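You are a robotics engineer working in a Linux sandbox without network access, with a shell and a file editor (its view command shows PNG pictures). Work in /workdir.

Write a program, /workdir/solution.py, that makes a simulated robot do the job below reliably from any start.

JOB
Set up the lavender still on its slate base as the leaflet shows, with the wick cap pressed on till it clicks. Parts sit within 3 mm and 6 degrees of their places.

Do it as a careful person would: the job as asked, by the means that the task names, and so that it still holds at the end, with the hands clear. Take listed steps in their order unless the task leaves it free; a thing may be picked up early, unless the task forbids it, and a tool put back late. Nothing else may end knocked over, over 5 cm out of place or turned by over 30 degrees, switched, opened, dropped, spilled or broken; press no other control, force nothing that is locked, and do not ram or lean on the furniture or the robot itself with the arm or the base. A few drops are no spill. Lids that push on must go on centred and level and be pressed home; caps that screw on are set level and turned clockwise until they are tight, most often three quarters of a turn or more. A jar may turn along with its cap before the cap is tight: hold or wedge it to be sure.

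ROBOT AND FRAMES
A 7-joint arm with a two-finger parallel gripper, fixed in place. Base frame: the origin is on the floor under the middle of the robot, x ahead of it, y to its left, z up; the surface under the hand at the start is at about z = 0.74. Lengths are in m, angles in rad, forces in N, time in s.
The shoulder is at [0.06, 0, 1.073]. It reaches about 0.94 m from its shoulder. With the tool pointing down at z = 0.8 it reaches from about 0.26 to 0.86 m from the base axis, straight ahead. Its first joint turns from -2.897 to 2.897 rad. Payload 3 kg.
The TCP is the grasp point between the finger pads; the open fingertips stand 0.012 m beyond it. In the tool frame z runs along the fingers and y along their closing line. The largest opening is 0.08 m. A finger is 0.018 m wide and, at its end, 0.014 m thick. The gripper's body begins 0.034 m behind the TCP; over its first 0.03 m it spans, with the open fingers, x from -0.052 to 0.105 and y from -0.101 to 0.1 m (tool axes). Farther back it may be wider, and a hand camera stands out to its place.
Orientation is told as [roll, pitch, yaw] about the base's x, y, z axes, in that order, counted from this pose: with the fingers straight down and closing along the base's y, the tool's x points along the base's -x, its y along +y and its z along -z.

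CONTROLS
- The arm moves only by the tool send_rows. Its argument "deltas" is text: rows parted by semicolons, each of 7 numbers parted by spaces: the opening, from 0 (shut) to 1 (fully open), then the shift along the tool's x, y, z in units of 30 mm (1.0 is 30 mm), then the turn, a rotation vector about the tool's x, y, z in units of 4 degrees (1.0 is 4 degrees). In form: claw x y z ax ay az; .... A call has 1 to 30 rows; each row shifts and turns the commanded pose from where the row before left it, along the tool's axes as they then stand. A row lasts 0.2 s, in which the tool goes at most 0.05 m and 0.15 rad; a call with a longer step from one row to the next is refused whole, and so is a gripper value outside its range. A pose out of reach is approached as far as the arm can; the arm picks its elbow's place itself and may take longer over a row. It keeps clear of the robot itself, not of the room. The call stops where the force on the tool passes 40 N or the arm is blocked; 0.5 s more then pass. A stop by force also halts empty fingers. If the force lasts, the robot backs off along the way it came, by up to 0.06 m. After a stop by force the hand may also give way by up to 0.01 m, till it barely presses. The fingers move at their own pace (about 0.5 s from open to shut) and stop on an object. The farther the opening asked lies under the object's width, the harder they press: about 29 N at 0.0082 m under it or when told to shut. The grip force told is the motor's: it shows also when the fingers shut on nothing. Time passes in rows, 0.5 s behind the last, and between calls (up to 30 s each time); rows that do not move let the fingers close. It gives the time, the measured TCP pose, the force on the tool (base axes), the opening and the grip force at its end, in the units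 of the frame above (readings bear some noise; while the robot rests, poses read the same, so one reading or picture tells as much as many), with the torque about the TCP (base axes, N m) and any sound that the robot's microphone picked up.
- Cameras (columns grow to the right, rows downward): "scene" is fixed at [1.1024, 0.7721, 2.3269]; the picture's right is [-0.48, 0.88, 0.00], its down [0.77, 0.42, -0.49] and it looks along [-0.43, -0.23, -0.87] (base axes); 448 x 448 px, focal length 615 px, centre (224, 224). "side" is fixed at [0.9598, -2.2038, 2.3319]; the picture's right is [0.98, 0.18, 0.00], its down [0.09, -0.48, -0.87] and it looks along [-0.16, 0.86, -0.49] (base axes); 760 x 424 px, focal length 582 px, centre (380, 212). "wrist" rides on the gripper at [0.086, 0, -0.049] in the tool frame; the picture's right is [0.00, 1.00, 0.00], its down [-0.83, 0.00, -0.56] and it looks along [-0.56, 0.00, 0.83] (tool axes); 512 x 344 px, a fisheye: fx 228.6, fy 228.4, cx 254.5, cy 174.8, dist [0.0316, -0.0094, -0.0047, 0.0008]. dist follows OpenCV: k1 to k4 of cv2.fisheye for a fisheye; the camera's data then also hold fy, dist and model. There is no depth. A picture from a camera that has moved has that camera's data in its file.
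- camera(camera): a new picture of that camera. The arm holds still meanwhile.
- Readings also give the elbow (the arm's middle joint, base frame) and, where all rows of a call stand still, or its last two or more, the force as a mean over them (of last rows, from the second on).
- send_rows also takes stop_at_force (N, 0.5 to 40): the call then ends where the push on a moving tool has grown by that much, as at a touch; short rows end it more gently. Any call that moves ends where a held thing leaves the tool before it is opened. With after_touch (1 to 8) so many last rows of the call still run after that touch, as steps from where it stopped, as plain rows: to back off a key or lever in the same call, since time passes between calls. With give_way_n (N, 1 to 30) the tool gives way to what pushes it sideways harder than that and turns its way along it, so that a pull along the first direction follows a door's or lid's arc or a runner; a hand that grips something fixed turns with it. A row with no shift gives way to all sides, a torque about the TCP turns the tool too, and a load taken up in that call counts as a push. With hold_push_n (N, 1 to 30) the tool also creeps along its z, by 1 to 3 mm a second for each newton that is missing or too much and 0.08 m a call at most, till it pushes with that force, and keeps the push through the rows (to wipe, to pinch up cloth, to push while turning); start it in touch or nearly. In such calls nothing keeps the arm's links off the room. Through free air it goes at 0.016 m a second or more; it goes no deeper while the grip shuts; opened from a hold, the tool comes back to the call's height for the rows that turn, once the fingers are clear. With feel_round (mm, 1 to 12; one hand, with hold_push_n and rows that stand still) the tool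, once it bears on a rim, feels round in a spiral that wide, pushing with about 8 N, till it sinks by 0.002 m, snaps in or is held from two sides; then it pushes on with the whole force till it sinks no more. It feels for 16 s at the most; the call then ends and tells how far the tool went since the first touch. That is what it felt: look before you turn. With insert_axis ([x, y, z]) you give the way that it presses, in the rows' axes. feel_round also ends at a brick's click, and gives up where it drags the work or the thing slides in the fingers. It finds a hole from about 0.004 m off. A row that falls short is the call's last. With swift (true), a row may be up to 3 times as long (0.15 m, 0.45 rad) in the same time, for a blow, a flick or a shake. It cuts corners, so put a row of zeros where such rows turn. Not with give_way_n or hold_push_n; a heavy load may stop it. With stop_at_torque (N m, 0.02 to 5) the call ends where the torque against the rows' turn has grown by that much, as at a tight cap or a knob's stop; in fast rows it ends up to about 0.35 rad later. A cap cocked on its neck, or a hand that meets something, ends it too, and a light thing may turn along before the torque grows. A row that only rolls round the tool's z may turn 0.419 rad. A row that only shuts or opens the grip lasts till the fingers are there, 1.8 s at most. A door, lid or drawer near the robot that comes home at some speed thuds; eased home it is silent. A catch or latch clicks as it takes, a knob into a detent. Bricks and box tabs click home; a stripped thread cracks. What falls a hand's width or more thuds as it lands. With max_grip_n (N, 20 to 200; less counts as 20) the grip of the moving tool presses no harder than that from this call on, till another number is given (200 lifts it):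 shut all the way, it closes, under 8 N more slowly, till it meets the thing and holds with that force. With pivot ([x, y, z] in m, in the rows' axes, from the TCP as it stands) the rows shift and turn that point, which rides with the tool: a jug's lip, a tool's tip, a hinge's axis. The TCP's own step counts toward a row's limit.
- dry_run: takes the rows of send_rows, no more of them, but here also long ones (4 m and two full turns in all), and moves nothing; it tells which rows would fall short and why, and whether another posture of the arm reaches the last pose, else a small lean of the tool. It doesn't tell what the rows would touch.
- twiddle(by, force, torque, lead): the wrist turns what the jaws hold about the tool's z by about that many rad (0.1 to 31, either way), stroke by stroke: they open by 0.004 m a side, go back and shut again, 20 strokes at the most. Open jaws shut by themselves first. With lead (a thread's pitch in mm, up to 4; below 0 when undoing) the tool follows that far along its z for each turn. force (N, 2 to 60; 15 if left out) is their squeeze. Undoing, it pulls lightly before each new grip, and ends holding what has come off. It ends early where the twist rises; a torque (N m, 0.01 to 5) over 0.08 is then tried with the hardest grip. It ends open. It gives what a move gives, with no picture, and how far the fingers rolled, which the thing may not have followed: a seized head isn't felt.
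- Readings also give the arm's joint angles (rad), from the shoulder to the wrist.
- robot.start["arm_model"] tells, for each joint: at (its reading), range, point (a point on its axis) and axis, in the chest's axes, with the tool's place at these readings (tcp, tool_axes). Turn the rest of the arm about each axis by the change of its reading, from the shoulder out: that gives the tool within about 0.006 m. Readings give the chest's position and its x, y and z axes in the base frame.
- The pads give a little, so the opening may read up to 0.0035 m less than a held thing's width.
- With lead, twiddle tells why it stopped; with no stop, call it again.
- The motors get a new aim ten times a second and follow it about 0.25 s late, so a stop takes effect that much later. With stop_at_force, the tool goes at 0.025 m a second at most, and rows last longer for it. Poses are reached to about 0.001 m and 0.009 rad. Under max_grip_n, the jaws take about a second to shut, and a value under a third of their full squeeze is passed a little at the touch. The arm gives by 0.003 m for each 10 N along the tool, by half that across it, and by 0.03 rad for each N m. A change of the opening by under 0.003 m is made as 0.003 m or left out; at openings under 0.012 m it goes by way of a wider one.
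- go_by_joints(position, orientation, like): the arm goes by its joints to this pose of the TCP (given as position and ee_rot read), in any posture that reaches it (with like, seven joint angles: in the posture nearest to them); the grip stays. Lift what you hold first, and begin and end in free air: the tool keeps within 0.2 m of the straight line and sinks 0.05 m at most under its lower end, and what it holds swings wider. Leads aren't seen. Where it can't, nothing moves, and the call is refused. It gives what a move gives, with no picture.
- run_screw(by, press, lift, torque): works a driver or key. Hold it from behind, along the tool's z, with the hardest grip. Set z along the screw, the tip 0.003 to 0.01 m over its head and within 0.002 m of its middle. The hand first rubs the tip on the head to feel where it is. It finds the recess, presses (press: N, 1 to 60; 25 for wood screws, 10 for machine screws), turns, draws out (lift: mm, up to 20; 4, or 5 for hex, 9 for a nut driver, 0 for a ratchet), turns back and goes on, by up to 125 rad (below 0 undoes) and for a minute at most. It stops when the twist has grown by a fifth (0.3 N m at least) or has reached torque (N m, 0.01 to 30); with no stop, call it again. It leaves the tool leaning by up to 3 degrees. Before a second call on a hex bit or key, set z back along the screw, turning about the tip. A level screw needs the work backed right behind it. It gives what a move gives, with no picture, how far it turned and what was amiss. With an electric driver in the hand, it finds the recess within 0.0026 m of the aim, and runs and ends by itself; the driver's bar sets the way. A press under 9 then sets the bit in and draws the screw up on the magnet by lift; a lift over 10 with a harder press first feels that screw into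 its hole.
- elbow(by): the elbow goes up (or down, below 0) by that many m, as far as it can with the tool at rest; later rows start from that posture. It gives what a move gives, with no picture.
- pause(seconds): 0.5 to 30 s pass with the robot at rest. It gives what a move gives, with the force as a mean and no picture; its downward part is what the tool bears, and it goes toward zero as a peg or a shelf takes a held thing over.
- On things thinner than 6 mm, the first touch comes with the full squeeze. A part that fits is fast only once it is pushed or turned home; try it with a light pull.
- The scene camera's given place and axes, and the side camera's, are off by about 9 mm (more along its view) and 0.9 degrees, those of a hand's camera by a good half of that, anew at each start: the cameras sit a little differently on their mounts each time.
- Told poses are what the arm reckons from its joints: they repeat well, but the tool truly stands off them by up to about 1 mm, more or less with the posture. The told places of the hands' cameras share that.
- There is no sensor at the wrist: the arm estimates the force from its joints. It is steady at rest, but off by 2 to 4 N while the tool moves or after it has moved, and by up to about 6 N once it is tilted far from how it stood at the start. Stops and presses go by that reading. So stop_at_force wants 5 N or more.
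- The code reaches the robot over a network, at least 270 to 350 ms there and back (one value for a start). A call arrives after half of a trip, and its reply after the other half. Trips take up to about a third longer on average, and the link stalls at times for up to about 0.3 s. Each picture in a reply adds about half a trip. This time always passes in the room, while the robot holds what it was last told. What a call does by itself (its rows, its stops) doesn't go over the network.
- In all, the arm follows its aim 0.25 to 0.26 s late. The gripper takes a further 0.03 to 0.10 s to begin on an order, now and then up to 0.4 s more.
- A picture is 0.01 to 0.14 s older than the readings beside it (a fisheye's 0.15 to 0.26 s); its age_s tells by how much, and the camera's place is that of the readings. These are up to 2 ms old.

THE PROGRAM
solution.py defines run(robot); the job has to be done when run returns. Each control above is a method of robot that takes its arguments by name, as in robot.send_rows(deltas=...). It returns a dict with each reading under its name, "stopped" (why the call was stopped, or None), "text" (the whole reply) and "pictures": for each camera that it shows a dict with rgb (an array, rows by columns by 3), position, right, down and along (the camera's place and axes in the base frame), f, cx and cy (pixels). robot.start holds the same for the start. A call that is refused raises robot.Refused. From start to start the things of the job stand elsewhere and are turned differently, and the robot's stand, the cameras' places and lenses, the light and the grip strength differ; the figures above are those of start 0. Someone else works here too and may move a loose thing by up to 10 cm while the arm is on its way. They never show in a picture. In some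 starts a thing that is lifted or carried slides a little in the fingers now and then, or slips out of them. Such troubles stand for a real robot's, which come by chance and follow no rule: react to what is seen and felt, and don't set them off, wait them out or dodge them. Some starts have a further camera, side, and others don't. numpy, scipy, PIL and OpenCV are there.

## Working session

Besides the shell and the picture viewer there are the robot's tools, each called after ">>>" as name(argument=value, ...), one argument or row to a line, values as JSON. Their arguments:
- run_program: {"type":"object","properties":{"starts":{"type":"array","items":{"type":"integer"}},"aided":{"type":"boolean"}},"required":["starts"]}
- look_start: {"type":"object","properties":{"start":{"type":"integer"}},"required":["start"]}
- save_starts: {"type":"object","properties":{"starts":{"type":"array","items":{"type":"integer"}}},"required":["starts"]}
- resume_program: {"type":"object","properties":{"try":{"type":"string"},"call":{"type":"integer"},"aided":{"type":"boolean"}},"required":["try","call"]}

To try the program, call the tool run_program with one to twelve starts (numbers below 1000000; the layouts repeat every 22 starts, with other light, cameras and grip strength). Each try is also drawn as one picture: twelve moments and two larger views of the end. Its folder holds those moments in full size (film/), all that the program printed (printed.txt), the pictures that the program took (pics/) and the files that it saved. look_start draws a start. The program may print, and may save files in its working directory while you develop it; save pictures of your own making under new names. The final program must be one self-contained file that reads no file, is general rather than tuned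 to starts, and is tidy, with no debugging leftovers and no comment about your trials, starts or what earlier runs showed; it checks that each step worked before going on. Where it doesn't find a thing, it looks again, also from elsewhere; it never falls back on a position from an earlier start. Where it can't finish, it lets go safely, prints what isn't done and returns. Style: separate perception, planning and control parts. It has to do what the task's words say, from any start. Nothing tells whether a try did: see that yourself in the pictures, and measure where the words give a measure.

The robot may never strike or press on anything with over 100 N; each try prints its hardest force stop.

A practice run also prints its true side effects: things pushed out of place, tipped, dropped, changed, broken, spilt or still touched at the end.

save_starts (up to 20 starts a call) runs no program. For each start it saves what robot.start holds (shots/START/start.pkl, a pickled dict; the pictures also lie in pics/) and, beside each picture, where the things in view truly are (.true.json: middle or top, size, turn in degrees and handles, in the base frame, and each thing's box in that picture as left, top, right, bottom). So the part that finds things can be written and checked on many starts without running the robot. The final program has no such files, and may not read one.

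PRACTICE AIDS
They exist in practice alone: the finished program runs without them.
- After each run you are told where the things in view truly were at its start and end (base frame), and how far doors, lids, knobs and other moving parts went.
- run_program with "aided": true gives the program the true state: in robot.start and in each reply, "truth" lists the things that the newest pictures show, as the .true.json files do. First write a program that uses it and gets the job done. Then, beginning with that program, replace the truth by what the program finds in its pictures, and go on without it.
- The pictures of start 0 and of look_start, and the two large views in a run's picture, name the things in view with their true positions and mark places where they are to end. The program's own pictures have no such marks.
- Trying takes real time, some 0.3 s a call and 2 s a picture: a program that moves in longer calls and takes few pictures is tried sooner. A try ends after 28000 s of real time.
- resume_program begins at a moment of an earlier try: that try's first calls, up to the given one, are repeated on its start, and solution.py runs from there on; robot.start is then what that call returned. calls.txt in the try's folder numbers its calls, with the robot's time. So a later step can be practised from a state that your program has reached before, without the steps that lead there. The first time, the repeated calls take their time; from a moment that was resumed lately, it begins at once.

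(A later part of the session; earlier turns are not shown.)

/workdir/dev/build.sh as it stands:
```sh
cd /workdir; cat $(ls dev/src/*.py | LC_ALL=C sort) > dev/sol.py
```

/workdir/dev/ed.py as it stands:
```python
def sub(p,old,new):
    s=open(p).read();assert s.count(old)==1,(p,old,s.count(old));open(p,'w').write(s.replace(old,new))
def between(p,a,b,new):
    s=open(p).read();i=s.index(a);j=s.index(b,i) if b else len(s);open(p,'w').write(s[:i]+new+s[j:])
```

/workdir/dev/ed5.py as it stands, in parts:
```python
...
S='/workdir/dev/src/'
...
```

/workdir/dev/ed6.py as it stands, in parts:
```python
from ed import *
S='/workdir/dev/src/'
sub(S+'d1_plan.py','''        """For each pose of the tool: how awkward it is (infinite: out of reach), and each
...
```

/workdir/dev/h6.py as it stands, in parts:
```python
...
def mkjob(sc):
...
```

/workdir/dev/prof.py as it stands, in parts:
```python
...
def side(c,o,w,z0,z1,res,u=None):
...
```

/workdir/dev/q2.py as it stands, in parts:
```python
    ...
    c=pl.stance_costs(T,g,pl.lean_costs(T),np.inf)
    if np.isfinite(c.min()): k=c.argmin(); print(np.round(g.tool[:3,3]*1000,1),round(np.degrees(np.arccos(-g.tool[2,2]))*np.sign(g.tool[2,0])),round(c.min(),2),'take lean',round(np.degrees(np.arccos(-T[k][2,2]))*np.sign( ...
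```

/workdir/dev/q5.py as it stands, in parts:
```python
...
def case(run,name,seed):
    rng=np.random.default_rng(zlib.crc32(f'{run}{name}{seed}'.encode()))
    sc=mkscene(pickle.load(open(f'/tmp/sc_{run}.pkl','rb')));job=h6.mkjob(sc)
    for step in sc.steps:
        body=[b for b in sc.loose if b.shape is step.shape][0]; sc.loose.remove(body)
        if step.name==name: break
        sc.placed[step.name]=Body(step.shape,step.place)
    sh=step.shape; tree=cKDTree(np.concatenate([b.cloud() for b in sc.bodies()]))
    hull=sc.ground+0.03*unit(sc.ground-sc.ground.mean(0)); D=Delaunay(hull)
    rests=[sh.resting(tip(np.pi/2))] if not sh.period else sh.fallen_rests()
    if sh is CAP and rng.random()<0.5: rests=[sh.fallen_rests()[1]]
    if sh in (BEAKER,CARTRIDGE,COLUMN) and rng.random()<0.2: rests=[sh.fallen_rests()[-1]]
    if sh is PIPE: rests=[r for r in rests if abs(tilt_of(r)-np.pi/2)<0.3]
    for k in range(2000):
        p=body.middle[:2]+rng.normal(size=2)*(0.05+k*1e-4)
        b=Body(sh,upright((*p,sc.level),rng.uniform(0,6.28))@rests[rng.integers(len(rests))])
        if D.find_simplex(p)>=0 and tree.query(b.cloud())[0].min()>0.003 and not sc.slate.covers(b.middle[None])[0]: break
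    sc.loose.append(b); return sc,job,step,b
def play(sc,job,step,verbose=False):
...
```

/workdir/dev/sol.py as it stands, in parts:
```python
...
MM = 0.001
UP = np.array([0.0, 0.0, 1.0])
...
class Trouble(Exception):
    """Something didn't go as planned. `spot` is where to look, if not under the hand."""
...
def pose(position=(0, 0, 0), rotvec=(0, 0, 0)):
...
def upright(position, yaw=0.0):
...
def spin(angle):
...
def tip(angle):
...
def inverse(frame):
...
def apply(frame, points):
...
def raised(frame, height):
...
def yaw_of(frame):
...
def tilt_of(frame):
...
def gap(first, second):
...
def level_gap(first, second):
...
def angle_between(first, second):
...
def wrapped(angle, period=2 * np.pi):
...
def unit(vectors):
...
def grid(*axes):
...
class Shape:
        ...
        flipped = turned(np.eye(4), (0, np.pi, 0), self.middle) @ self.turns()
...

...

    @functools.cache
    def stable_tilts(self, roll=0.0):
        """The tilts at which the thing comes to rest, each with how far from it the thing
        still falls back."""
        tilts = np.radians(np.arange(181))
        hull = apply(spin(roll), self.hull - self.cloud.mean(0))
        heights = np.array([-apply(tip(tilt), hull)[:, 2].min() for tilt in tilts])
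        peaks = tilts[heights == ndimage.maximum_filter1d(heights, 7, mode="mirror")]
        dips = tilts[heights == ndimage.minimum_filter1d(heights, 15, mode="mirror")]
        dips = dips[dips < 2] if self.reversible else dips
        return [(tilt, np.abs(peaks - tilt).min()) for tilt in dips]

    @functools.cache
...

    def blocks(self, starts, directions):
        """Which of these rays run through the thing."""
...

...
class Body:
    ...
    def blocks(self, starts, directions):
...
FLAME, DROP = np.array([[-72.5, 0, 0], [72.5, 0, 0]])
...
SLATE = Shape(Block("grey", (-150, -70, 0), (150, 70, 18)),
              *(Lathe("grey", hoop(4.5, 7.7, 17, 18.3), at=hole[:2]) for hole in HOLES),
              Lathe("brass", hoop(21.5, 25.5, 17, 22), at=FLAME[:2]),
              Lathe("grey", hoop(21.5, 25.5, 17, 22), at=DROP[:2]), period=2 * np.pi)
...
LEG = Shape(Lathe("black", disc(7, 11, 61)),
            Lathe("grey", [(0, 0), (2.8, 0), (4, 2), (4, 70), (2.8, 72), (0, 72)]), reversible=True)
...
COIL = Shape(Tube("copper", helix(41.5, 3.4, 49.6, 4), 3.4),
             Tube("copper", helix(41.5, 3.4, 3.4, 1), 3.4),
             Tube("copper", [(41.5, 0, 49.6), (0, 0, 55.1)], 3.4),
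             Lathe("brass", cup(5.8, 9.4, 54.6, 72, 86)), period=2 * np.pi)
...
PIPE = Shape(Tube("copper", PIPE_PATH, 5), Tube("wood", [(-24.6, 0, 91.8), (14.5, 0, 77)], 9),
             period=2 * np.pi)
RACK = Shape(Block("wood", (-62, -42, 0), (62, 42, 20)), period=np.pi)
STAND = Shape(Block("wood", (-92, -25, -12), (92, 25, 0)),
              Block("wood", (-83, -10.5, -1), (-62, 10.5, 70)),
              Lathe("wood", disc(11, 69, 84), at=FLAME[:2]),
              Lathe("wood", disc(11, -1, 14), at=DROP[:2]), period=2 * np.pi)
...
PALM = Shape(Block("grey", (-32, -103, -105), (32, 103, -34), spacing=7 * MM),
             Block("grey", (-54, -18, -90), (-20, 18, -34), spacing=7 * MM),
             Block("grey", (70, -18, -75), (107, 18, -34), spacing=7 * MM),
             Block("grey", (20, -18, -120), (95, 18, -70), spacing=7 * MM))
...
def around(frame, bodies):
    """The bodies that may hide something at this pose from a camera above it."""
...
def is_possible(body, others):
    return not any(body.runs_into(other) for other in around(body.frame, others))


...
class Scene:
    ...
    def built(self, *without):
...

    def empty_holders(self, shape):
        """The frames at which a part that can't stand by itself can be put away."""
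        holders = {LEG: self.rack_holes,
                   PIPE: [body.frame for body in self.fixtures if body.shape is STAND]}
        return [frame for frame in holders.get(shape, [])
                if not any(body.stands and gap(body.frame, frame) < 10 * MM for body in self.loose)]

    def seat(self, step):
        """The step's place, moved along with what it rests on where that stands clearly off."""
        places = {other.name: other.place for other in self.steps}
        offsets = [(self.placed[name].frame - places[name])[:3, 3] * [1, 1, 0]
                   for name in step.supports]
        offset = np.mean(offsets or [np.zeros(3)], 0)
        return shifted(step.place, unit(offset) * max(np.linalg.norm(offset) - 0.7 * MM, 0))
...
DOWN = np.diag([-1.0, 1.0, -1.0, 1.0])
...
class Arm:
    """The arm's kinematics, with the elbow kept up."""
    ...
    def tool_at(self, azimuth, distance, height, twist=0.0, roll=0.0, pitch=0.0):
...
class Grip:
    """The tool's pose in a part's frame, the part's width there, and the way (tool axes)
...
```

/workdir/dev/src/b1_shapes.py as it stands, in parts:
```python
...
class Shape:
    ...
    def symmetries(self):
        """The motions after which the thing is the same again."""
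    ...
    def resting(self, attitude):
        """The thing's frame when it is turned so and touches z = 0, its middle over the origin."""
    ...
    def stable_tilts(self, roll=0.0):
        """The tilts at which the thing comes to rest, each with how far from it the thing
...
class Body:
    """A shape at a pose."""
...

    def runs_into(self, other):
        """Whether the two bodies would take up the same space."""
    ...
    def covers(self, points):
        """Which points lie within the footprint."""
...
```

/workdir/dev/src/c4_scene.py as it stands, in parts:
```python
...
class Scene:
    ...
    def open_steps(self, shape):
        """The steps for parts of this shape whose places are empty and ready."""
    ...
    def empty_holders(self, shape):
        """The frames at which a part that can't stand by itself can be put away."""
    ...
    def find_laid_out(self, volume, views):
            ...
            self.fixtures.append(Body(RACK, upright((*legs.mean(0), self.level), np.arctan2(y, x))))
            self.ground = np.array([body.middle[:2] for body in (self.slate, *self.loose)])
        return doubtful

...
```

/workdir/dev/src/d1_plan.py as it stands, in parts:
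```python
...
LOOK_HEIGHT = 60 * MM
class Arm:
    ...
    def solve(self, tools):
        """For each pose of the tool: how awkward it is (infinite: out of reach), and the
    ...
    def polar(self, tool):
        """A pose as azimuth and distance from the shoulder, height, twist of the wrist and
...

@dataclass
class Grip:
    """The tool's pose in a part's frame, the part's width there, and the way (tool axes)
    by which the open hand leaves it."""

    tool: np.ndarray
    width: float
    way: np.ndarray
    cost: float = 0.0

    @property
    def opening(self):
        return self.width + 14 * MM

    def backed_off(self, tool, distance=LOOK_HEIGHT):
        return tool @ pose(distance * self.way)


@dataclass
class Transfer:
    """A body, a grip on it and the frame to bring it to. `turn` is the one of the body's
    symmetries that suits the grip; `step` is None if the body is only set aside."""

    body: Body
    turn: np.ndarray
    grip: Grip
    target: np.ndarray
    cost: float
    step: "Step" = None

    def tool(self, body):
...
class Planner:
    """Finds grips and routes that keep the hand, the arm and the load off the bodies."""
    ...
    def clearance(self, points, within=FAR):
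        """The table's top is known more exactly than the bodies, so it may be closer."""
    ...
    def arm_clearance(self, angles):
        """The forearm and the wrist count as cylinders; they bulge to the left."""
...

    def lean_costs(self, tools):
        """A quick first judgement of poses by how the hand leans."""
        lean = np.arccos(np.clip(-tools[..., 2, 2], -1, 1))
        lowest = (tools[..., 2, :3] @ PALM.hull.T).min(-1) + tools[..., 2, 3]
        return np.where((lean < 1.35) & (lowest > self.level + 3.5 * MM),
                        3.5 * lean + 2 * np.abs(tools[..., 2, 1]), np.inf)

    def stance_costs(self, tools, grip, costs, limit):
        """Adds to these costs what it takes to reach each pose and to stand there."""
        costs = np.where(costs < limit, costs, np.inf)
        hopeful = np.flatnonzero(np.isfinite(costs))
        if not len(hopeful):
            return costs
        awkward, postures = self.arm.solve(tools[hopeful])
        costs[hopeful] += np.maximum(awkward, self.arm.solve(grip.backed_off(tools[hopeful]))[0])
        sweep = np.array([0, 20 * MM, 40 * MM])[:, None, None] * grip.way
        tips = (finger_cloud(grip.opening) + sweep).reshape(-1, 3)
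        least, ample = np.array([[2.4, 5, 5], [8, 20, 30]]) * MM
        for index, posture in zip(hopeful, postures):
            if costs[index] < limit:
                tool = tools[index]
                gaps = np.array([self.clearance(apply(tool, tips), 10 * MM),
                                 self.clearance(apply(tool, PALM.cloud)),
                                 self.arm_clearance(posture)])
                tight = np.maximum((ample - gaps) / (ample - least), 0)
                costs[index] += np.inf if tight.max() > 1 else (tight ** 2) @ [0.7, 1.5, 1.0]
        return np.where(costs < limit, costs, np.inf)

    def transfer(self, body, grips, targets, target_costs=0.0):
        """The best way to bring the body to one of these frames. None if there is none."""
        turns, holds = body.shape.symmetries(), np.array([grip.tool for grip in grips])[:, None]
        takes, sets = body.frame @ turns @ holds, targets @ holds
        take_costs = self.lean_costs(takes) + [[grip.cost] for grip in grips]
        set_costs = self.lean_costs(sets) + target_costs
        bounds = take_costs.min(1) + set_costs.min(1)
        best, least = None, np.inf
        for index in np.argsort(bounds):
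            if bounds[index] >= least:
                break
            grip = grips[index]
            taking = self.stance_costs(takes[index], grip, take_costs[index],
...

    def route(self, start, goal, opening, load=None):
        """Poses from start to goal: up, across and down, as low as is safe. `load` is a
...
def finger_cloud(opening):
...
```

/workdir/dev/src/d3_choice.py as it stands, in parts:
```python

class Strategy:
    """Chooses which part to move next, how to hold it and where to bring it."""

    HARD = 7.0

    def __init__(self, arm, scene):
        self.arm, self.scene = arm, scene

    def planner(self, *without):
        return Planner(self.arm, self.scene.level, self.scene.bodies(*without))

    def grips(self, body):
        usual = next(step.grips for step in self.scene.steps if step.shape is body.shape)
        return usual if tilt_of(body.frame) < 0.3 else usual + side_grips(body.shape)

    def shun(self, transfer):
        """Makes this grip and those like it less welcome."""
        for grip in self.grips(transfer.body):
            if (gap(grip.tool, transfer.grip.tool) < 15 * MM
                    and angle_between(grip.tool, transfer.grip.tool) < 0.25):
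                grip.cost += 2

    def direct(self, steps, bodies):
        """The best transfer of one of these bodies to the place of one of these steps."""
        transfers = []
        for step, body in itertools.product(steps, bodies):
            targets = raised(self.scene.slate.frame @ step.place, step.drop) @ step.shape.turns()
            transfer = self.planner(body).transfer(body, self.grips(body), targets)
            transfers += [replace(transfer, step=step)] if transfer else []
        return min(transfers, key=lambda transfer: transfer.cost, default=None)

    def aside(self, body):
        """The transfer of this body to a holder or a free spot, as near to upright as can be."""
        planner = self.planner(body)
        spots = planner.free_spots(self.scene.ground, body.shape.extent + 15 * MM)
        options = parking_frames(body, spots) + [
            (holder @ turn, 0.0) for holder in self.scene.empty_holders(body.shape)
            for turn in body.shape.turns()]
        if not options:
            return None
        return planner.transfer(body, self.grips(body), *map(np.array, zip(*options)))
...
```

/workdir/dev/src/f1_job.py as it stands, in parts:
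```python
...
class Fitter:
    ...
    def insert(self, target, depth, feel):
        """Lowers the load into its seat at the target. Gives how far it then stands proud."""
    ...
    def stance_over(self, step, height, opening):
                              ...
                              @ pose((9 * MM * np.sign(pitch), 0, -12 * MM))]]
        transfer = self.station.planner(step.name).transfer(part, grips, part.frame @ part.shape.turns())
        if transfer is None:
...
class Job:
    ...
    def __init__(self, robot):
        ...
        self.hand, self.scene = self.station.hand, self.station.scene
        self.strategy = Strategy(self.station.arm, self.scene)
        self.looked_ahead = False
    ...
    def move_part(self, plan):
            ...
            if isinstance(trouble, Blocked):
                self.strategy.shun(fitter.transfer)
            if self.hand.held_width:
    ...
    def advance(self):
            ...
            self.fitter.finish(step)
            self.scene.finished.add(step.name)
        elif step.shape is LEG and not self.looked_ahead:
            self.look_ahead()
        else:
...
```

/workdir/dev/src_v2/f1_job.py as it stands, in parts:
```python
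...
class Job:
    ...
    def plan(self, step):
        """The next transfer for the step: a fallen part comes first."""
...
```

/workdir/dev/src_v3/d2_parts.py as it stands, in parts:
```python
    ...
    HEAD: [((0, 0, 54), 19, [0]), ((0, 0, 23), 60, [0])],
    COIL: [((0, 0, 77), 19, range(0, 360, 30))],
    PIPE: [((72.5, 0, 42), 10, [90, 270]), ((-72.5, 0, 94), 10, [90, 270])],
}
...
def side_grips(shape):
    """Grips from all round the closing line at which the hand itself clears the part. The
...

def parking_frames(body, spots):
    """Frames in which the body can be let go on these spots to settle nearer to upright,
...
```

```bash
cd /workdir/dev; cp -r src src_v4; cat > /tmp/e.py <<'EOF'
import sys; sys.path.insert(0,'/workdir/dev')
from ed import *
p='/workdir/dev/src/d1_plan.py'
between(p,'    def lean_costs(','    def route(self','''    def lean_costs(self, tools):
        """A quick first judgement of poses by how the hand leans."""
        lean = np.arccos(np.clip(-tools[..., 2, 2], -1, 1))
        lowest = (tools[..., 2, :3] @ PALM.hull.T).min(-1) + tools[..., 2, 3]
        return np.where((lean < 1.6) & (lowest > self.level + 3.5 * MM),
                        3.5 * lean + 2 * np.abs(tools[..., 2, 1]), np.inf)

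    def stances(self, tools, grip, costs, limit):
        """Adds to these costs what it takes to reach each pose and to stand there. Gives the
        indices and the costs of the best poses under the limit."""
        hopeful = np.flatnonzero(costs < limit)
        if not len(hopeful):
            return {}
        awkward, postures = self.arm.solve(tools[hopeful])
        awkward = np.maximum(awkward, self.arm.solve(grip.backed_off(tools[hopeful]))[0])
        costs, found = costs[hopeful] + awkward, {}
        sweep = np.array([0, 20 * MM, 40 * MM])[:, None, None] * grip.way
        tips = (finger_cloud(grip.opening) + sweep).reshape(-1, 3)
        least, ample = np.array([[2.4, 5, 5], [8, 20, 30]]) * MM
        for index in np.argsort(costs):
            if costs[index] >= limit:
                break
            tool = tools[hopeful[index]]
            gaps = np.array([self.clearance(apply(tool, tips), 10 * MM),
                             self.clearance(apply(tool, PALM.cloud)),
                             self.arm_clearance(postures[index])])
            tight = np.maximum((ample - gaps) / (ample - least), 0)
            if tight.max() <= 1:
                found[hopeful[index]] = cost = costs[index] + (tight ** 2) @ [0.7, 1.5, 1.0]
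                limit = min(limit, cost + 0.2)
        return found

    def transfer(self, bodies, grips, targets, target_costs=0.0):
        """The best way to bring one of these bodies to one of these frames, if there is any."""
        turns, targets = bodies[0].shape.symmetries(), np.array(targets)
        sources = np.concatenate([body.frame @ turns for body in bodies])
        rough = [(self.lean_costs(sources @ grip.tool) + grip.cost,
                  self.lean_costs(targets @ grip.tool) + target_costs, grip) for grip in grips]
        best, least = None, np.inf
        for take_costs, set_costs, grip in sorted(rough, key=lambda at: at[0].min() + at[1].min()):
            if take_costs.min() + set_costs.min() >= least:
                break
            takes, sets = sources @ grip.tool, targets @ grip.tool
            taking = self.stances(takes, grip, take_costs, least - set_costs.min())
            setting = taking and self.stances(sets, grip, set_costs, least - min(taking.values()))
            for source, target in itertools.product(taking, setting):
                first, last = self.arm.polar(takes[source])[3], self.arm.polar(sets[target])[3]
                cost = (taking[source] + setting[target]
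                        + 0.05 * abs(first - last) + 0.02 * abs(last))
                if cost < least:
                    body, turn = divmod(source, len(turns))
                    best = Transfer(bodies[body], turns[turn], grip, targets[target], cost)
                    least = cost
        return best

    def free_spots(self, ground, count=8):
        """The roomiest spots within these corners of the table."""
        spots = grid(*[np.arange(-0.2, 1, 0.02)] * 2).reshape(-1, 2)
        spots = spots[Delaunay(0.95 * ground + 0.05 * ground.mean(0)).find_simplex(spots) >= 0]
        rooms = cKDTree(self.obstacles.data[:, :2]).query(spots)[0]
        distances = np.linalg.norm(spots - self.arm.shoulder[:2], axis=1)
        merits = np.minimum(rooms, 0.12) - 2 * (distances - 0.57) ** 2
        chosen = []
        for index in np.argsort(-merits):
            if (rooms[index] > 35 * MM and distances[index] < 0.8
                    and all(np.linalg.norm(spots[index] - at) > 0.08 for at in chosen)):
                chosen.append(spots[index])
        return [np.array([*spot, self.level]) for spot in chosen[:count]]

    def has_space(self, body, margin=12 * MM):
        points = apply(body.frame, body.shape.points[body.shape.sparse])
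        return self.obstacles.query(points, distance_upper_bound=margin)[0].min() > margin

''')
p='/workdir/dev/src/d2_parts.py'
between(p,'def parking_frames(','@dataclass\nclass Step','''@dataclass
class Parking:
    """A frame to let a part go in, the body that it then settles to, and what that costs."""

    frame: np.ndarray
    rest: Body
    cost: float = 0.0


def parkings(body, spots, planner):
    """The ways to leave the body on these spots. It may be let go leaning, short of where
    it would tip the other way."""
    shape, options = body.shape, []
    roll = np.arctan2(body.frame[2, 1], -body.frame[2, 0]) * bool(shape.period and not body.stands)
    for roll in (roll, roll + np.pi):
        for tilt, margin in shape.stable_tilts(roll):
            if margin < 0.15 or tilt > (0 if body.stands else 2):
                continue
            leans = np.arange(0, 0 if body.stands else 0.8 * margin, max(0.14, margin / 8))
            leans = [0, *leans[1:], *-leans[1:] * (tilt > 0)][:None if tilt else max(len(leans), 1)]
            frames = [shape.resting(tip(tilt + lean) @ spin(roll)) for lean in leans]
            for (rank, spot), yaw in itertools.product(enumerate(spots), np.radians(range(0, 360, 30))):
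                rest = Body(shape, upright(spot, yaw) @ frames[0])
                if planner.has_space(rest):
                    options += [Parking(upright(spot, yaw) @ frame, rest, 9 * abs(lean) + 0.1 * rank)
                                for frame, lean in zip(frames, leans)]
    return options


''')
p='/workdir/dev/src/d3_choice.py'
open(p,'w').write('''

class Strategy:
    """Chooses which part to move next, how to hold it and where to bring it."""

    HARD = 7.0
    NEIGHBOURHOOD = 0.2

    def __init__(self, arm, scene, hand):
        self.arm, self.scene, self.hand, self.shunned = arm, scene, hand, []

    def planner(self, *without):
        return Planner(self.arm, self.scene.level, self.scene.bodies(*without))

    def grips(self, body):
        """Grips like those of the shunned transfers are less welcome."""
        grips = next(step.grips for step in self.scene.steps if step.shape is body.shape)
        grips = grips + (side_grips(body.shape) if tilt_of(body.frame) > 0.3 else [])
        for failed in (other.grip.tool for other in self.shunned if other.body.shape is body.shape):
            grips = [replace(grip, cost=grip.cost + 3)
                     if gap(grip.tool, failed) < 15 * MM and angle_between(grip.tool, failed) < 0.25
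                     else grip for grip in grips]
        return grips

    def has_routes(self, transfer):
        grip, taken = transfer.grip, transfer.tool(transfer.body)
        load = Body(transfer.body.shape, inverse(grip.tool))
        above = raised(transfer.target @ grip.tool, (transfer.step.depth if transfer.step else 14 * MM) + 30 * MM - (transfer.step.drop if transfer.step else 0))
        return (self.planner().route(self.hand.tool, grip.backed_off(taken), grip.opening)
                and self.planner(transfer.body).route(raised(taken, LOOK_HEIGHT), above, grip.width, load))

    def routed(self, plan):
        """What `plan` gives, planned again for as long as there are no routes for it."""
        for _ in range(6):
            transfer = plan()
            if transfer is None or self.has_routes(transfer):
                return transfer
            self.shunned.append(transfer)
        return None

    def targets(self, step):
        return raised(self.scene.slate.frame @ step.place, step.drop) @ step.shape.turns()

    def direct(self, steps, bodies):
        """The best transfer of one of these bodies to the place of one of these steps."""
        transfers = []
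        for step, body in itertools.product(steps, bodies):
            transfer = self.planner(body).transfer([body], self.grips(body), self.targets(step))
            transfers += [replace(transfer, step=step)] if transfer else []
        return min(transfers, key=lambda transfer: transfer.cost, default=None)

    def aside(self, body, away_from=None):
        """The transfer that stands this body in a holder or on a free spot. Where there is
        none, one that lays it so that it can be stood up from there."""
        shape, planner = body.shape, self.planner(body)
        spots = [spot for spot in planner.free_spots(self.scene.ground) if away_from is None
                 or level_gap(pose(spot), away_from.frame) > self.NEIGHBOURHOOD + 0.02]
        options = parkings(body, spots, planner)
        options += [Parking(holder @ turn, Body(shape, holder))
                    for holder in self.scene.empty_holders(shape) for turn in shape.turns()]

        def best(bodies, choice):
            return planner.transfer(bodies, self.grips(body), [option.frame for option in choice],
                                    np.array([option.cost for option in choice])) if bodies and choice else None

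        standing = [option for option in options if option.rest.stands]
        transfer = self.routed(lambda: best([body], standing))
        if transfer or body.stands:
            return transfer
        standing += [Parking(frame, None) for step in self.scene.open_steps(shape)
                     for frame in self.targets(step)]
        lying = [option for option in options if not option.rest.stands]
        onward = best(list(dict.fromkeys(option.rest for option in lying)), standing)
        if onward is None:
            return None
        useful = [replace(option, cost=option.cost + 8 * (not option.rest.same_as(onward.body)))
                  for option in lying if option.rest.lies_like(onward.body)
                  and (option.rest.same_as(onward.body) or not option.rest.lies_like(body))]
        return self.routed(lambda: best([body], useful))

    def part_walled_in(self):
        """A loose part that will be hard to get at once the parts before it are built in."""
        ahead = copy.copy(self.scene)
        ahead.loose, ahead.placed = list(ahead.loose), dict(ahead.placed)
        for step in ahead.steps[:-1]:
            bodies = [body for body in ahead.loose if body.shape is step.shape]
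            if step.name in ahead.placed or not bodies:
                continue
            if step.shape is not LEG:
                transfer = Strategy(self.arm, ahead, self.hand).direct([step], bodies[:1])
                if transfer is None or transfer.cost > self.HARD:
                    return bodies[0]
            ahead.loose.remove(bodies[0])
            ahead.placed[step.name] = Body(step.shape, step.place)
        return None

    def next_transfer(self, step):
        """Other loose parts are first cleared off the slate, from the top down. A stray part
        comes before the others of its kind, and may go to any of their places. Where no part
        can go straight to its place, it or a neighbour is set aside."""
        scene = self.scene
        on_slate = [body for body in scene.loose if scene.slate.covers(body.middle[None])[0]]
        top = max(on_slate, key=lambda body: body.middle[2], default=None)
        if top and top.shape is not step.shape and (transfer := self.aside(top)):
            return transfer
        bodies = [body for body in scene.loose if body.shape is step.shape]
        if not bodies:
            raise Trouble(f"the {step.name} is missing")
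        strays = [body for body in bodies if body in on_slate or not body.stands][:1]
        steps, wanted = scene.open_steps(step.shape) if strays else [step], (strays or bodies)[0]
        distances = {body: level_gap(body.frame, wanted.frame) for body in scene.loose}
        neighbours = [body for body in sorted(distances, key=distances.get)[1:]
                      if distances[body] < self.NEIGHBOURHOOD]
        return (self.routed(lambda: self.direct(steps, strays or bodies)) or self.aside(wanted)
                or next(filter(None, (self.aside(body, wanted) for body in neighbours)), None))
''')
p='/workdir/dev/src/b1_shapes.py'
sub(p,'''    def runs_into(self''','''    def lies_like(self, other):
        """Whether the two bodies rest on the same side."""
        return ((self.frame @ self.shape.symmetries())[:, 2, :3] @ other.frame[2, :3]).max() > 0.95

    def same_as(self, other):
        return (np.linalg.norm(self.middle - other.middle) < MM and self.lies_like(other)
                and abs(self.frame[:3, 2] @ other.frame[:3, 2] - 1) < 0.01)

    def runs_into(self''')
p='/workdir/dev/src/c4_scene.py'
sub(p,'''            self.ground = np.array([body.middle[:2] for body in (self.slate, *self.loose)])
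''','''            self.ground = np.array([body.middle[:2] for body in self.bodies()])
''')
p='/workdir/dev/src/f1_job.py'
sub(p,'.transfer(part, grips,','.transfer([part], grips,')
sub(p,'Strategy(self.station.arm, self.scene)','Strategy(self.station.arm, self.scene, self.hand)')
sub(p,'self.strategy.shun(fitter.transfer)','self.strategy.shunned.append(fitter.transfer)')
sub(p,'''            self.scene.finished.add(step.name)
''','''            self.scene.finished.add(step.name)
            self.strategy.shunned.clear()
''')
sub('/workdir/dev/q5.py','job=h6.mkjob(sc)\n','job=h6.mkjob(sc);sc.ground=np.array([b.middle[:2] for b in sc.bodies()]);ground0=np.array([b.middle[:2] for b in sc.loose])\n')
sub('/workdir/dev/q5.py','hull=sc.ground+0.03*unit(sc.ground-sc.ground.mean(0))','hull=ground0+0.03*unit(ground0-ground0.mean(0))')
EOF
python /tmp/e.py; sh build.sh; cat > par.sh <<'EOF'
export OMP_NUM_THREADS=1 OPENBLAS_NUM_THREADS=1; (timeout ${5:-570} python q5.py $1 ${3:-0} ${4:-2} > /tmp/a.txt 2>&1 & timeout ${5:-570} python q5.py $2 ${3:-0} ${4:-2} > /tmp/b.txt 2>&1; wait); cat /tmp/a.txt /tmp/b.txt
EOF
sh par.sh burner,beaker,wick_cap,leg_3,cartridge pipe,coil,column,head,boiler,bucket
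```

```text
burner 10/11 moves 2.5 t418 010_start3:CAP0>0(70s) 90>98(59s) 90>32 0>P | 012_start10:90>90(24s) 90>32 0>P | 012_start6:BEAK0>0(44s) CAP0>0(59s) None | 013_start14:CART0>0(31s) 90>90(30s) 90>24 0>P
beaker 10/11 moves 1.4 t95 010_start5:None | 012_start6:90>122(31s) 90>P
pipe 0/11 moves 0.0 t7 008_start1:None | 010_start3:None | 010_start5:None | 012_start10:None | 012_start3:None | 012_start6:None | 013_start14:None | 013_start16:None | 013_start18:None | 013_start2:None | 013_start8:None
coil 1/11 moves 1.0 t135 010_start3:None | 010_start5:HEAD0>0 None | 012_start10:None | 012_start3:None | 012_start6:None | 013_start14:HEAD0>0 None | 013_start16:None | 013_start18:HEAD0>0 None | 013_start2:None | 013_start8:None
column 11/11 moves 1.5 t74 
head 11/11 moves 1.0 t15 
boiler 9/11 moves 1.0 t15 010_start5:HEAD0>0 None | 013_start2:None
bucket 9/11 moves 1.0 t62 013_start16:None | 013_start2:COIL0>0 HEAD0>0 None
```

```bash
cd /workdir/dev; cat > q6.py <<'EOF'
from q5 import *
run,name=sys.argv[1],sys.argv[2].replace('_',' ')
sc,job,step,b=case(run,name,0);S=job.strategy;pl=S.planner(b);grips=S.grips(b)
print('at',b.middle,'r',np.hypot(b.middle[0]-0.06,b.middle[1]),'axis vs radial',np.degrees(wrapped(np.arctan2(b.frame[1,2],b.frame[0,2])-np.arctan2(b.middle[1],b.middle[0]-0.06))),'up',b.frame[2,:3],len(grips),len(side_grips(b.shape)))
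src=b.frame@b.shape.symmetries();tg=S.targets(step)
lean=lambda T:round(np.degrees(np.arccos(-T[2,2]))*np.sign(T[2,0]))
n=0
for g in grips:
    T=src@g.tool;c=pl.lean_costs(T)
    if not np.isfinite(c.min()): continue
    f=pl.stances(T,g,c,np.inf);U=tg@g.tool;f2=pl.stances(U,g,pl.lean_costs(U),np.inf)
    k=c.argmin();n+=1
    if f or (len(sys.argv)>3 and n%int(sys.argv[3])==0): print(np.round(g.tool[:3,3]*1000),'take lean',lean(T[k]),np.round(list(f.values()),1)[:1],'set lean',lean(U[0]),np.round(list(f2.values()),1)[:1],'tips',round(1000*pl.clearance(apply(T[k],finger_cloud(g.opening))),1),'ik',np.round(pl.arm.solve([T[k],U[0]])[0],1))
print(n)
EOF
python q6.py 010_start3 pipe 10| head -30; python q6.py 012_start10 coil 6 | head -30
```

```text
at [0.23 0.72 0.75] r 0.7413449092482598 axis vs radial -144.3006316642126 up [-0.   -1.    0.05] 3240 90
5
at [0.82 0.15 0.78] r 0.7716393175514417 axis vs radial -97.22702622804631 up [-0.  0. -1.] 1955 1691
0
```

```bash
cd /workdir/dev; python - <<'EOF'
from ed import *
sub('q5.py',"    if sh is PIPE:","    if sh is COIL: rests=[r for r in rests if tilt_of(r)<2.6]\n    if sh is PIPE:")
from st import *
print([[(round(np.degrees(a)),round(np.degrees(b))) for a,b in s.stable_tilts(r)] for s in (COIL,PIPE) for r in (np.pi/2,-np.pi/2)])
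import collections
print(collections.Counter((tuple(np.round(g.tool[:3,3]*1000,-1)[[0]]),round(np.degrees(np.arccos(-g.tool[2,2])))) for g in side_grips(PIPE)))
EOF
python q6.py 012_start10 coil 6 | head -30;python q6.py 010_start3 pipe 1| head -30
```

```text
[[(0, 58), (90, 24), (133, 19), (180, 8)], [(0, 59), (90, 16), (129, 23), (180, 10)], [(0, 4), (87, 83)], [(0, 4), (87, 83)]]
Counter({((np.float64(70.0),), 140): 12, ((np.float64(70.0),), 135): 12, ((np.float64(70.0),), 155): 8, ((np.float64(70.0),), 150): 8, ((np.float64(70.0),), 145): 8, ((np.float64(70.0),), 130): 8, ((np.float64(70.0),), 125): 8, ((np.float64(70.0),), 175): 4, ((np.float64(70.0),), 170): 4, ((np.float64(70.0),), 165): 4, ((np.float64(70.0),), 160): 4, ((np.float64(70.0),), 120): 4, ((np.float64(70.0),), 115): 4, ((np.float64(70.0),), 180): 2})
at [0.82 0.15 0.78] r 0.7716393175514417 axis vs radial -97.22702622804631 up [-0.    0.73 -0.68] 1955 1691
0
at [0.23 0.72 0.75] r 0.7413449092482598 axis vs radial -144.3006316642126 up [-0.   -1.    0.05] 3240 90
[72. -9. 38.] take lean 28 [] set lean 115 [] tips 2.2 ik [inf inf]
[72. -9. 37.] take lean 33 [] set lean 120 [] tips 1.6 ik [inf inf]
[72. -8. 36.] take lean 38 [] set lean 125 [] tips 1.0 ik [inf inf]
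[ 72. -10.  35.] take lean 38 [] set lean 125 [] tips 2.9 ik [inf inf]
[ 72. -10.  34.] take lean 43 [] set lean 130 [] tips 2.2 ik [inf inf]
5
```

```bash
cd /workdir/dev; python - <<'EOF'
from ed import *
p='src/d2_parts.py'
sub(p,"PIPE: [((72.5, 0, 42), 10, [90, 270]), ((-72.5, 0, 94), 10, [90, 270])],","PIPE: [((72.5, 0, 35), 10, [90, 270]), ((72.5, 0, 30), 10, [90, 270])],")
sub(p,"COIL: [((0, 0, 77), 19, range(0, 360, 30))],","COIL: [((0, 0, 77), 19, range(0, 360, 30)), ((0, 41.5, 8), 7, [0, 180]), ((0, -41.5, 8), 7, [0, 180])],")
EOF
sh build.sh; python q6.py 010_start3 pipe 4| head -20; sh par.sh pipe,coil wick_cap,leg_3,cartridge
```

```text
at [0.23 0.72 0.75] r 0.7413449092482598 axis vs radial -144.3006316642126 up [-0.   -1.    0.05] 3950 800
[72. -7. 33.] take lean -18 [] set lean -105 [] tips 0.5 ik [inf inf]
[72.  0. 35.] take lean -8 [] set lean -95 [] tips -5.0 ik [inf inf]
[72. -4. 35.] take lean -3 [] set lean -90 [] tips -0.2 ik [inf inf]
[72. -7. 36.] take lean 2 [] set lean -85 [] tips 3.0 ik [inf inf]
[72.  0. 35.] take lean 12 [] set lean -75 [] tips -5.5 ik [inf inf]
[72. -4. 36.] take lean 17 [] set lean -70 [] tips -2.2 ik [inf inf]
[72. -4. 37.] take lean 22 [] set lean -65 [] tips -2.8 ik [inf inf]
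[72. -6. 39.] take lean 27 [] set lean -60 [] tips -0.7 ik [inf inf]
[ 72. -10.  42.] take lean 32 [] set lean -55 [] tips 3.4 ik [inf inf]
[72. -9. 39.] take lean -22 [3.2] set lean 65 [] tips 2.7 ik [0.5 inf]
[72.  0. 35.] take lean -17 [] set lean 70 [] tips -6.1 ik [0.2 inf]
[72. -9. 38.] take lean -17 [1.7] set lean 70 [] tips 3.5 ik [0.2 inf]
[72.  0. 35.] take lean -12 [] set lean 75 [] tips -5.5 ik [ 0. inf]
[72. -4. 36.] take lean -7 [] set lean 80 [] tips -0.8 ik [ 0. inf]
[72. -7. 36.] take lean -2 [0.7] set lean 85 [] tips 3.0 ik [ 0. inf]
[72. -7. 35.] take lean 3 [0.8] set lean 90 [] tips 2.8 ik [ 0. inf]
[72.  0. 35.] take lean 8 [] set lean 95 [] tips -5.0 ik [ 0. inf]
[72. -4. 34.] take lean 13 [] set lean 100 [] tips -1.7 ik [ 0. inf]
[72. -7. 33.] take lean 18 [] set lean 105 [] tips 0.5 ik [0.3 inf]
wick cap 11/11 moves 2.5 t326 012_start10:138>90(23s) 90>32 0>P | 012_start3:138>90(57s) HEAD0>0(47s) BOIL0>0(27s) 90>P | 012_start6:COLU0>0(50s) 90>40 0>P | 013_start14:138>90(25s) 90>32 0>P | 013_start18:90>90(22s) 90>P
```

```bash
cd /workdir/dev; cat > q7.py <<'EOF'
from q5 import *
along=unit(np.array([145,0,-55.0]))
def sleeve():
    G=[]
    for off,roll,pitch,yaw,short in itertools.product((0,10),(-90,90),(-20,0,20),(0,np.pi),(4.5,)):
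        at=(np.array([-5,0,84.4])+off*along)*MM
        base=pose(at,(0,np.arctan2(55,145),0))@pose(rotvec=(np.radians(roll),0,0))
        G.append(Grip(base@tip(np.radians(pitch))@spin(yaw)@pose(short*MM*UP)@DOWN,0.018,-UP))
    return G
lean=lambda T:round(np.degrees(np.arccos(-T[2,2]))*np.sign(T[2,0]))
for run in sorted(f[8:-4] for f in glob.glob('/tmp/sc_*.pkl'))[::2]:
    sc,job,step,b=case(run,'pipe',0);S=job.strategy;pl=S.planner(b);tg=S.targets(step);out=[]
    for G in (sleeve(),[g for g in side_grips(PIPE) if 50<np.degrees(np.arccos(-g.tool[2,2]))<88 and abs(abs(g.tool[1,3])-0.008)<0.002][::3]):
        best={}
        for g in G:
            U=tg@g.tool;f=pl.stances(U,g,pl.lean_costs(U),np.inf)
            if f:
                side=int(np.sign(g.tool[1,2])); c=round(f[0],1)
                if c<best.get(side,(99,))[0]: best[side]=(float(c),int(lean(U[0])))
        out.append(best)
    print(run,round(np.degrees(wrapped(yaw_of(sc.slate.frame)-np.arctan2(sc.slate.middle[1],sc.slate.middle[0]-.06)))),round(np.hypot(sc.slate.middle[1],sc.slate.middle[0]-.06),2),out)
EOF
python q7.py
```

```text
008_start1 43 0.62 [{-1: (7.8, 90)}, {-1: (3.4, 55)}]
010_start3 -99 0.59 [{}, {}]
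010_start5 -100 0.71 [{}, {}]
012_start10 -167 0.75 [{1: (7.8, 90)}, {-1: (3.5, 55), 1: (3.1, 50)}]
012_start3 -99 0.59 [{}, {}]
012_start6 -99 0.65 [{}, {}]
013_start14 -99 0.59 [{}, {}]
013_start16 -4 0.73 [{1: (7.9, 90)}, {}]
013_start18 -172 0.73 [{1: (7.8, 90)}, {-1: (3.4, 55), 1: (3.1, 50)}]
013_start2 85 0.68 [{}, {}]
013_start8 13 0.66 [{-1: (7.8, 90), 1: (8.3, 90)}, {-1: (3.4, 55)}]
```

```bash
cd /workdir/dev; cat > q8.py <<'EOF'
from q5 import *
arm=Arm(h6.st);print(arm.limits.T)
for r in (0.45,0.55,0.65,0.75):
    print(r,[(l,np.round(arm.solve([arm.tool_at(0.7,r,0.94,0,0,-np.radians(l))])[1][0][[1,3,5]],2).tolist()) for l in (30,50,70,90)])
EOF
python q8.py; grep -l dry_run *.py; grep -n "short\|posture" ../runs/00[5-9]*/printed.txt | head -20 | cut -c1-220
```

```text
[[-2.86 -1.73 -2.86  0.1  -2.86 -0.58 -3.65]
 [ 2.86  1.73  2.86  3.04  2.86  3.12  2.08]]
0.45 [(30, [-0.12, 2.86, -0.12]), (50, [0.1, 2.94, -0.77]), (70, [0.45, 2.87, -1.4]), (90, [0.77, 2.68, -1.87])]
0.55 [(30, [0.12, 2.54, -0.04]), (50, [0.26, 2.63, -0.62]), (70, [0.51, 2.59, -1.18]), (90, [0.78, 2.42, -1.62])]
0.65 [(30, [0.34, 2.19, 0.08]), (50, [0.43, 2.3, -0.47]), (70, [0.63, 2.27, -0.98]), (90, [0.86, 2.1, -1.39])]
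0.75 [(30, [0.58, 1.78, 0.25]), (50, [0.63, 1.92, -0.28]), (70, [0.79, 1.9, -0.77]), (90, [1.01, 1.71, -1.15])]
e3.py
../runs/006_start1/printed.txt:85:would fall short: row 1 (row 1: the arm is stretched; short by 0.406 m and 0.0 rad; no clear posture reaches the last pose from here)
```

```bash
cd /workdir/dev; cat > /tmp/e.py <<'EOF'
import sys; sys.path.insert(0,'/workdir/dev')
from ed import *
p='/workdir/dev/src/d1_plan.py'
between(p,'    def lean_costs(','    def transfer(self','''    def lean_costs(self, frames, grip):
        """A quick first judgement of a grip on a part in these frames, by how the hand leans."""
        up = frames[:, 2] @ grip.tool
        lean, height = np.arccos(np.clip(-up[:, 2], -1, 1)), up[:, 3] - self.level
        palm = height + (up[:, :3] @ PALM.hull.T).min(1)
        tips = height + up[:, :3] @ (12 * MM * UP) - np.abs(up[:, :2]) @ [10 * MM, grip.opening / 2]
        return np.where((lean < 1.4) & (palm > 3.5 * MM) & (tips > 0.9 * MM),
                        3.5 * lean + 2 * np.abs(up[:, 1]), np.inf)

    def tightness(self, tool, angles, tips):
        """What it costs that the fingers, the palm and the arm come near things."""
        cost = 0.0
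        for least, ample, weight, clearance in (
                (2.4, 8, 0.7, lambda: self.clearance(apply(tool, tips), 8 * MM)),
                (5, 20, 1.5, lambda: self.clearance(apply(tool, PALM.cloud), 20 * MM)),
                (5, 30, 1.0, lambda: self.arm_clearance(angles))):
            tight = max(ample - clearance() / MM, 0) / (ample - least)
            if tight > 1:
                return np.inf
            cost += weight * tight ** 2
        return cost

    def stances(self, tools, grip, costs, limit):
        """Adds to these costs what it takes to reach each pose and to stand there. Gives the
        indices and the costs of the best poses under the limit."""
        hopeful = np.flatnonzero(costs < limit)
        if not len(hopeful):
            return {}
        awkward, postures = self.arm.solve(tools[hopeful])
        awkward = np.maximum(awkward, self.arm.solve(grip.backed_off(tools[hopeful]))[0])
        costs, found = costs[hopeful] + awkward, {}
        sweep = np.array([0, 20 * MM, 40 * MM])[:, None, None] * grip.way
        tips = (finger_cloud(grip.opening) + sweep).reshape(-1, 3)
        for index in np.argsort(costs):
            if costs[index] >= limit:
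                break
            cost = costs[index] + self.tightness(tools[hopeful[index]], postures[index], tips)
            if cost < limit:
                found[hopeful[index]], limit = cost, min(limit, cost + 0.2)
        return found

''')
sub(p,'''(self.lean_costs(sources @ grip.tool) + grip.cost,
                  self.lean_costs(targets @ grip.tool) + target_costs, grip)''','''(self.lean_costs(sources, grip) + grip.cost,
                  self.lean_costs(targets, grip) + target_costs, grip)''')
p='/workdir/dev/src/c4_scene.py'
between(p,'    def empty_holders(','    def seat(','''    def empty_holders(self, shape):
        """The frames in which a part that can't stand by itself can be put away. The coil's
        socket holds the pipe by its long end, whichever way the other end points."""
        holders = self.rack_holes if shape is LEG else []
        if shape is PIPE:
            holders = [body.frame for body in self.fixtures if body.shape is STAND]
            holders += [body.frame @ upright(72 * MM * UP, yaw - yaw_of(body.frame)) @ pose(-DROP * MM)
                        for body in self.built() if body.shape is COIL
                        for yaw in yaw_of(self.slate.frame) + np.radians(range(45, 316, 15))]
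        return [frame for frame in holders
                if not any(body.stands and gap(body.frame, frame) < 10 * MM for body in self.loose)]

''')
sub(p,'''    return not any(body.runs_into(other) for other in around(body.frame, others))''',
'''    """The models of the slate and the holders have no holes, so a part may stand in those."""
    return not any(body.runs_into(other) for other in around(body.frame, others)
                   if not (other.shape in (SLATE, RACK, STAND) and tilt_of(body.frame) < 0.15))''')
p='/workdir/dev/src/b1_shapes.py'
between(p,'    @functools.cache\n    def fallen_rests','    def blocks(','''    @functools.cache
    def fallen_rests(self):
        """The thing's frames when it lies on z = 0 otherwise than on its foot. A round
        thing may also balance on its widest part."""
        rolls = (np.pi / 2, -np.pi / 2) if self.period else (0.0,)
        attitudes = [(tilt, roll) for roll in rolls for tilt, _ in self.stable_tilts(roll) if tilt > 1]
        if not self.period and all(abs(tilt - np.pi / 2) > 0.1 for tilt, _ in attitudes):
            attitudes.append((np.pi / 2, 0.0))
        return [self.resting(tip(tilt) @ spin(roll)) for tilt, roll in attitudes]

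''')
EOF
python /tmp/e.py; sh build.sh; sed -i 's/pl.lean_costs(T)/pl.lean_costs(src,g)/; s/pl.lean_costs(U)/pl.lean_costs(tg,g)/' q6.py; cat > q9.py <<'EOF'
from q5 import *
import cProfile,pstats
sc,job,step,b=case(sys.argv[1],sys.argv[2].replace('_',' '),0)
cProfile.run('print(play(sc,job,step,True))','/tmp/prof');pstats.Stats('/tmp/prof').sort_stats('cumtime').print_stats('sol.py',12)
EOF
export OMP_NUM_THREADS=1 OPENBLAS_NUM_THREADS=1; (timeout 400 python q9.py 010_start3 pipe > /tmp/a.txt 2>&1 & timeout 400 python q9.py 010_start3 burner > /tmp/b.txt 2>&1; wait); cat /tmp/a.txt /tmp/b.txt | grep -v "^$\|Ordered\|List red\|/tmp/prof" | cut -c1-170
```

```text
PIPE to=None cost=7.0 take=[154.0, 709.0, 756.0] lean -17 set=[487.0, 405.0, 936.0] lean 70 tilt 87->0 1.7
PIPE to=pipe cost=1.0 take=[454.0, 334.0, 982.0] lean 0 set=[426.0, 466.0, 982.0] lean 0 tilt 0->0 0.5
(True, ['87>0', '0>P'])
         1617462 function calls (1612992 primitive calls) in 2.412 seconds
   ncalls  tottime  percall  cumtime  percall filename:lineno(function)
        2    0.001    0.000    2.179    1.089 /workdir/dev/sol.py:1772(next_transfer)
        3    0.000    0.000    2.071    0.690 /workdir/dev/sol.py:1707(routed)
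        3    0.024    0.008    1.389    0.463 /workdir/dev/sol.py:1452(transfer)
        2    0.000    0.000    1.224    0.612 /workdir/dev/sol.py:1789(<lambda>)
        2    0.001    0.000    1.224    0.612 /workdir/dev/sol.py:1719(direct)
        1    0.000    0.000    0.866    0.866 /workdir/dev/sol.py:1727(aside)
       46    0.003    0.000    0.827    0.018 /workdir/dev/sol.py:1433(stances)
      100    0.085    0.001    0.729    0.007 /workdir/dev/sol.py:1304(solve)
        1    0.000    0.000    0.613    0.613 /workdir/dev/sol.py:1742(<lambda>)
        1    0.001    0.001    0.613    0.613 /workdir/dev/sol.py:1737(best)
    22100    0.386    0.000    0.498    0.000 /workdir/dev/sol.py:1411(lean_costs)
        3    0.000    0.000    0.424    0.141 /workdir/dev/sol.py:1690(grips)
CAP to=None cost=0.5 take=[587.0, 501.0, 755.0] lean 0 set=[640.0, 160.0, 755.0] lean 0 tilt 0->0 44.1
BURNER to=None cost=7.4 take=[570.0, 581.0, 769.0] lean 23 set=[744.0, 298.0, 771.0] lean 12 tilt 90->98 37.9
BURNER to=None cost=10.1 take=[740.0, 300.0, 763.0] lean 35 set=[100.0, 603.0, 764.0] lean -23 tilt 90->32 10.1
BURNER to=burner cost=2.1 take=[100.0, 601.0, 759.0] lean -0 set=[381.0, 516.0, 777.0] lean 0 tilt 0->0 0.7
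(True, ['CAP0>0(44s)', '90>98(38s)', '90>32', '0>P'])
         25633796 function calls (25606645 primitive calls) in 93.584 seconds
   ncalls  tottime  percall  cumtime  percall filename:lineno(function)
        4    0.002    0.000   92.874   23.219 /workdir/dev/sol.py:1772(next_transfer)
        4    0.002    0.000   91.860   22.965 /workdir/dev/sol.py:1727(aside)
       12    0.044    0.004   90.426    7.536 /workdir/dev/sol.py:1452(transfer)
      615    0.099    0.000   89.798    0.146 /workdir/dev/sol.py:1433(stances)
        8    0.001    0.000   89.733   11.217 /workdir/dev/sol.py:1737(best)
    23571    0.085    0.000   66.346    0.003 /workdir/dev/sol.py:1420(tightness)
    43226   63.399    0.001   64.281    0.001 /workdir/dev/sol.py:1386(clearance)
    19051    0.018    0.000   36.873    0.002 /workdir/dev/sol.py:1425(<lambda>)
    23571    0.021    0.000   27.794    0.001 /workdir/dev/sol.py:1424(<lambda>)
     1246    2.746    0.002   23.442    0.019 /workdir/dev/sol.py:1304(solve)
       10    0.000    0.000   17.124    1.712 /workdir/dev/sol.py:1707(routed)
        4    0.000    0.000   11.533    2.883 /workdir/dev/sol.py:1742(<lambda>)
```

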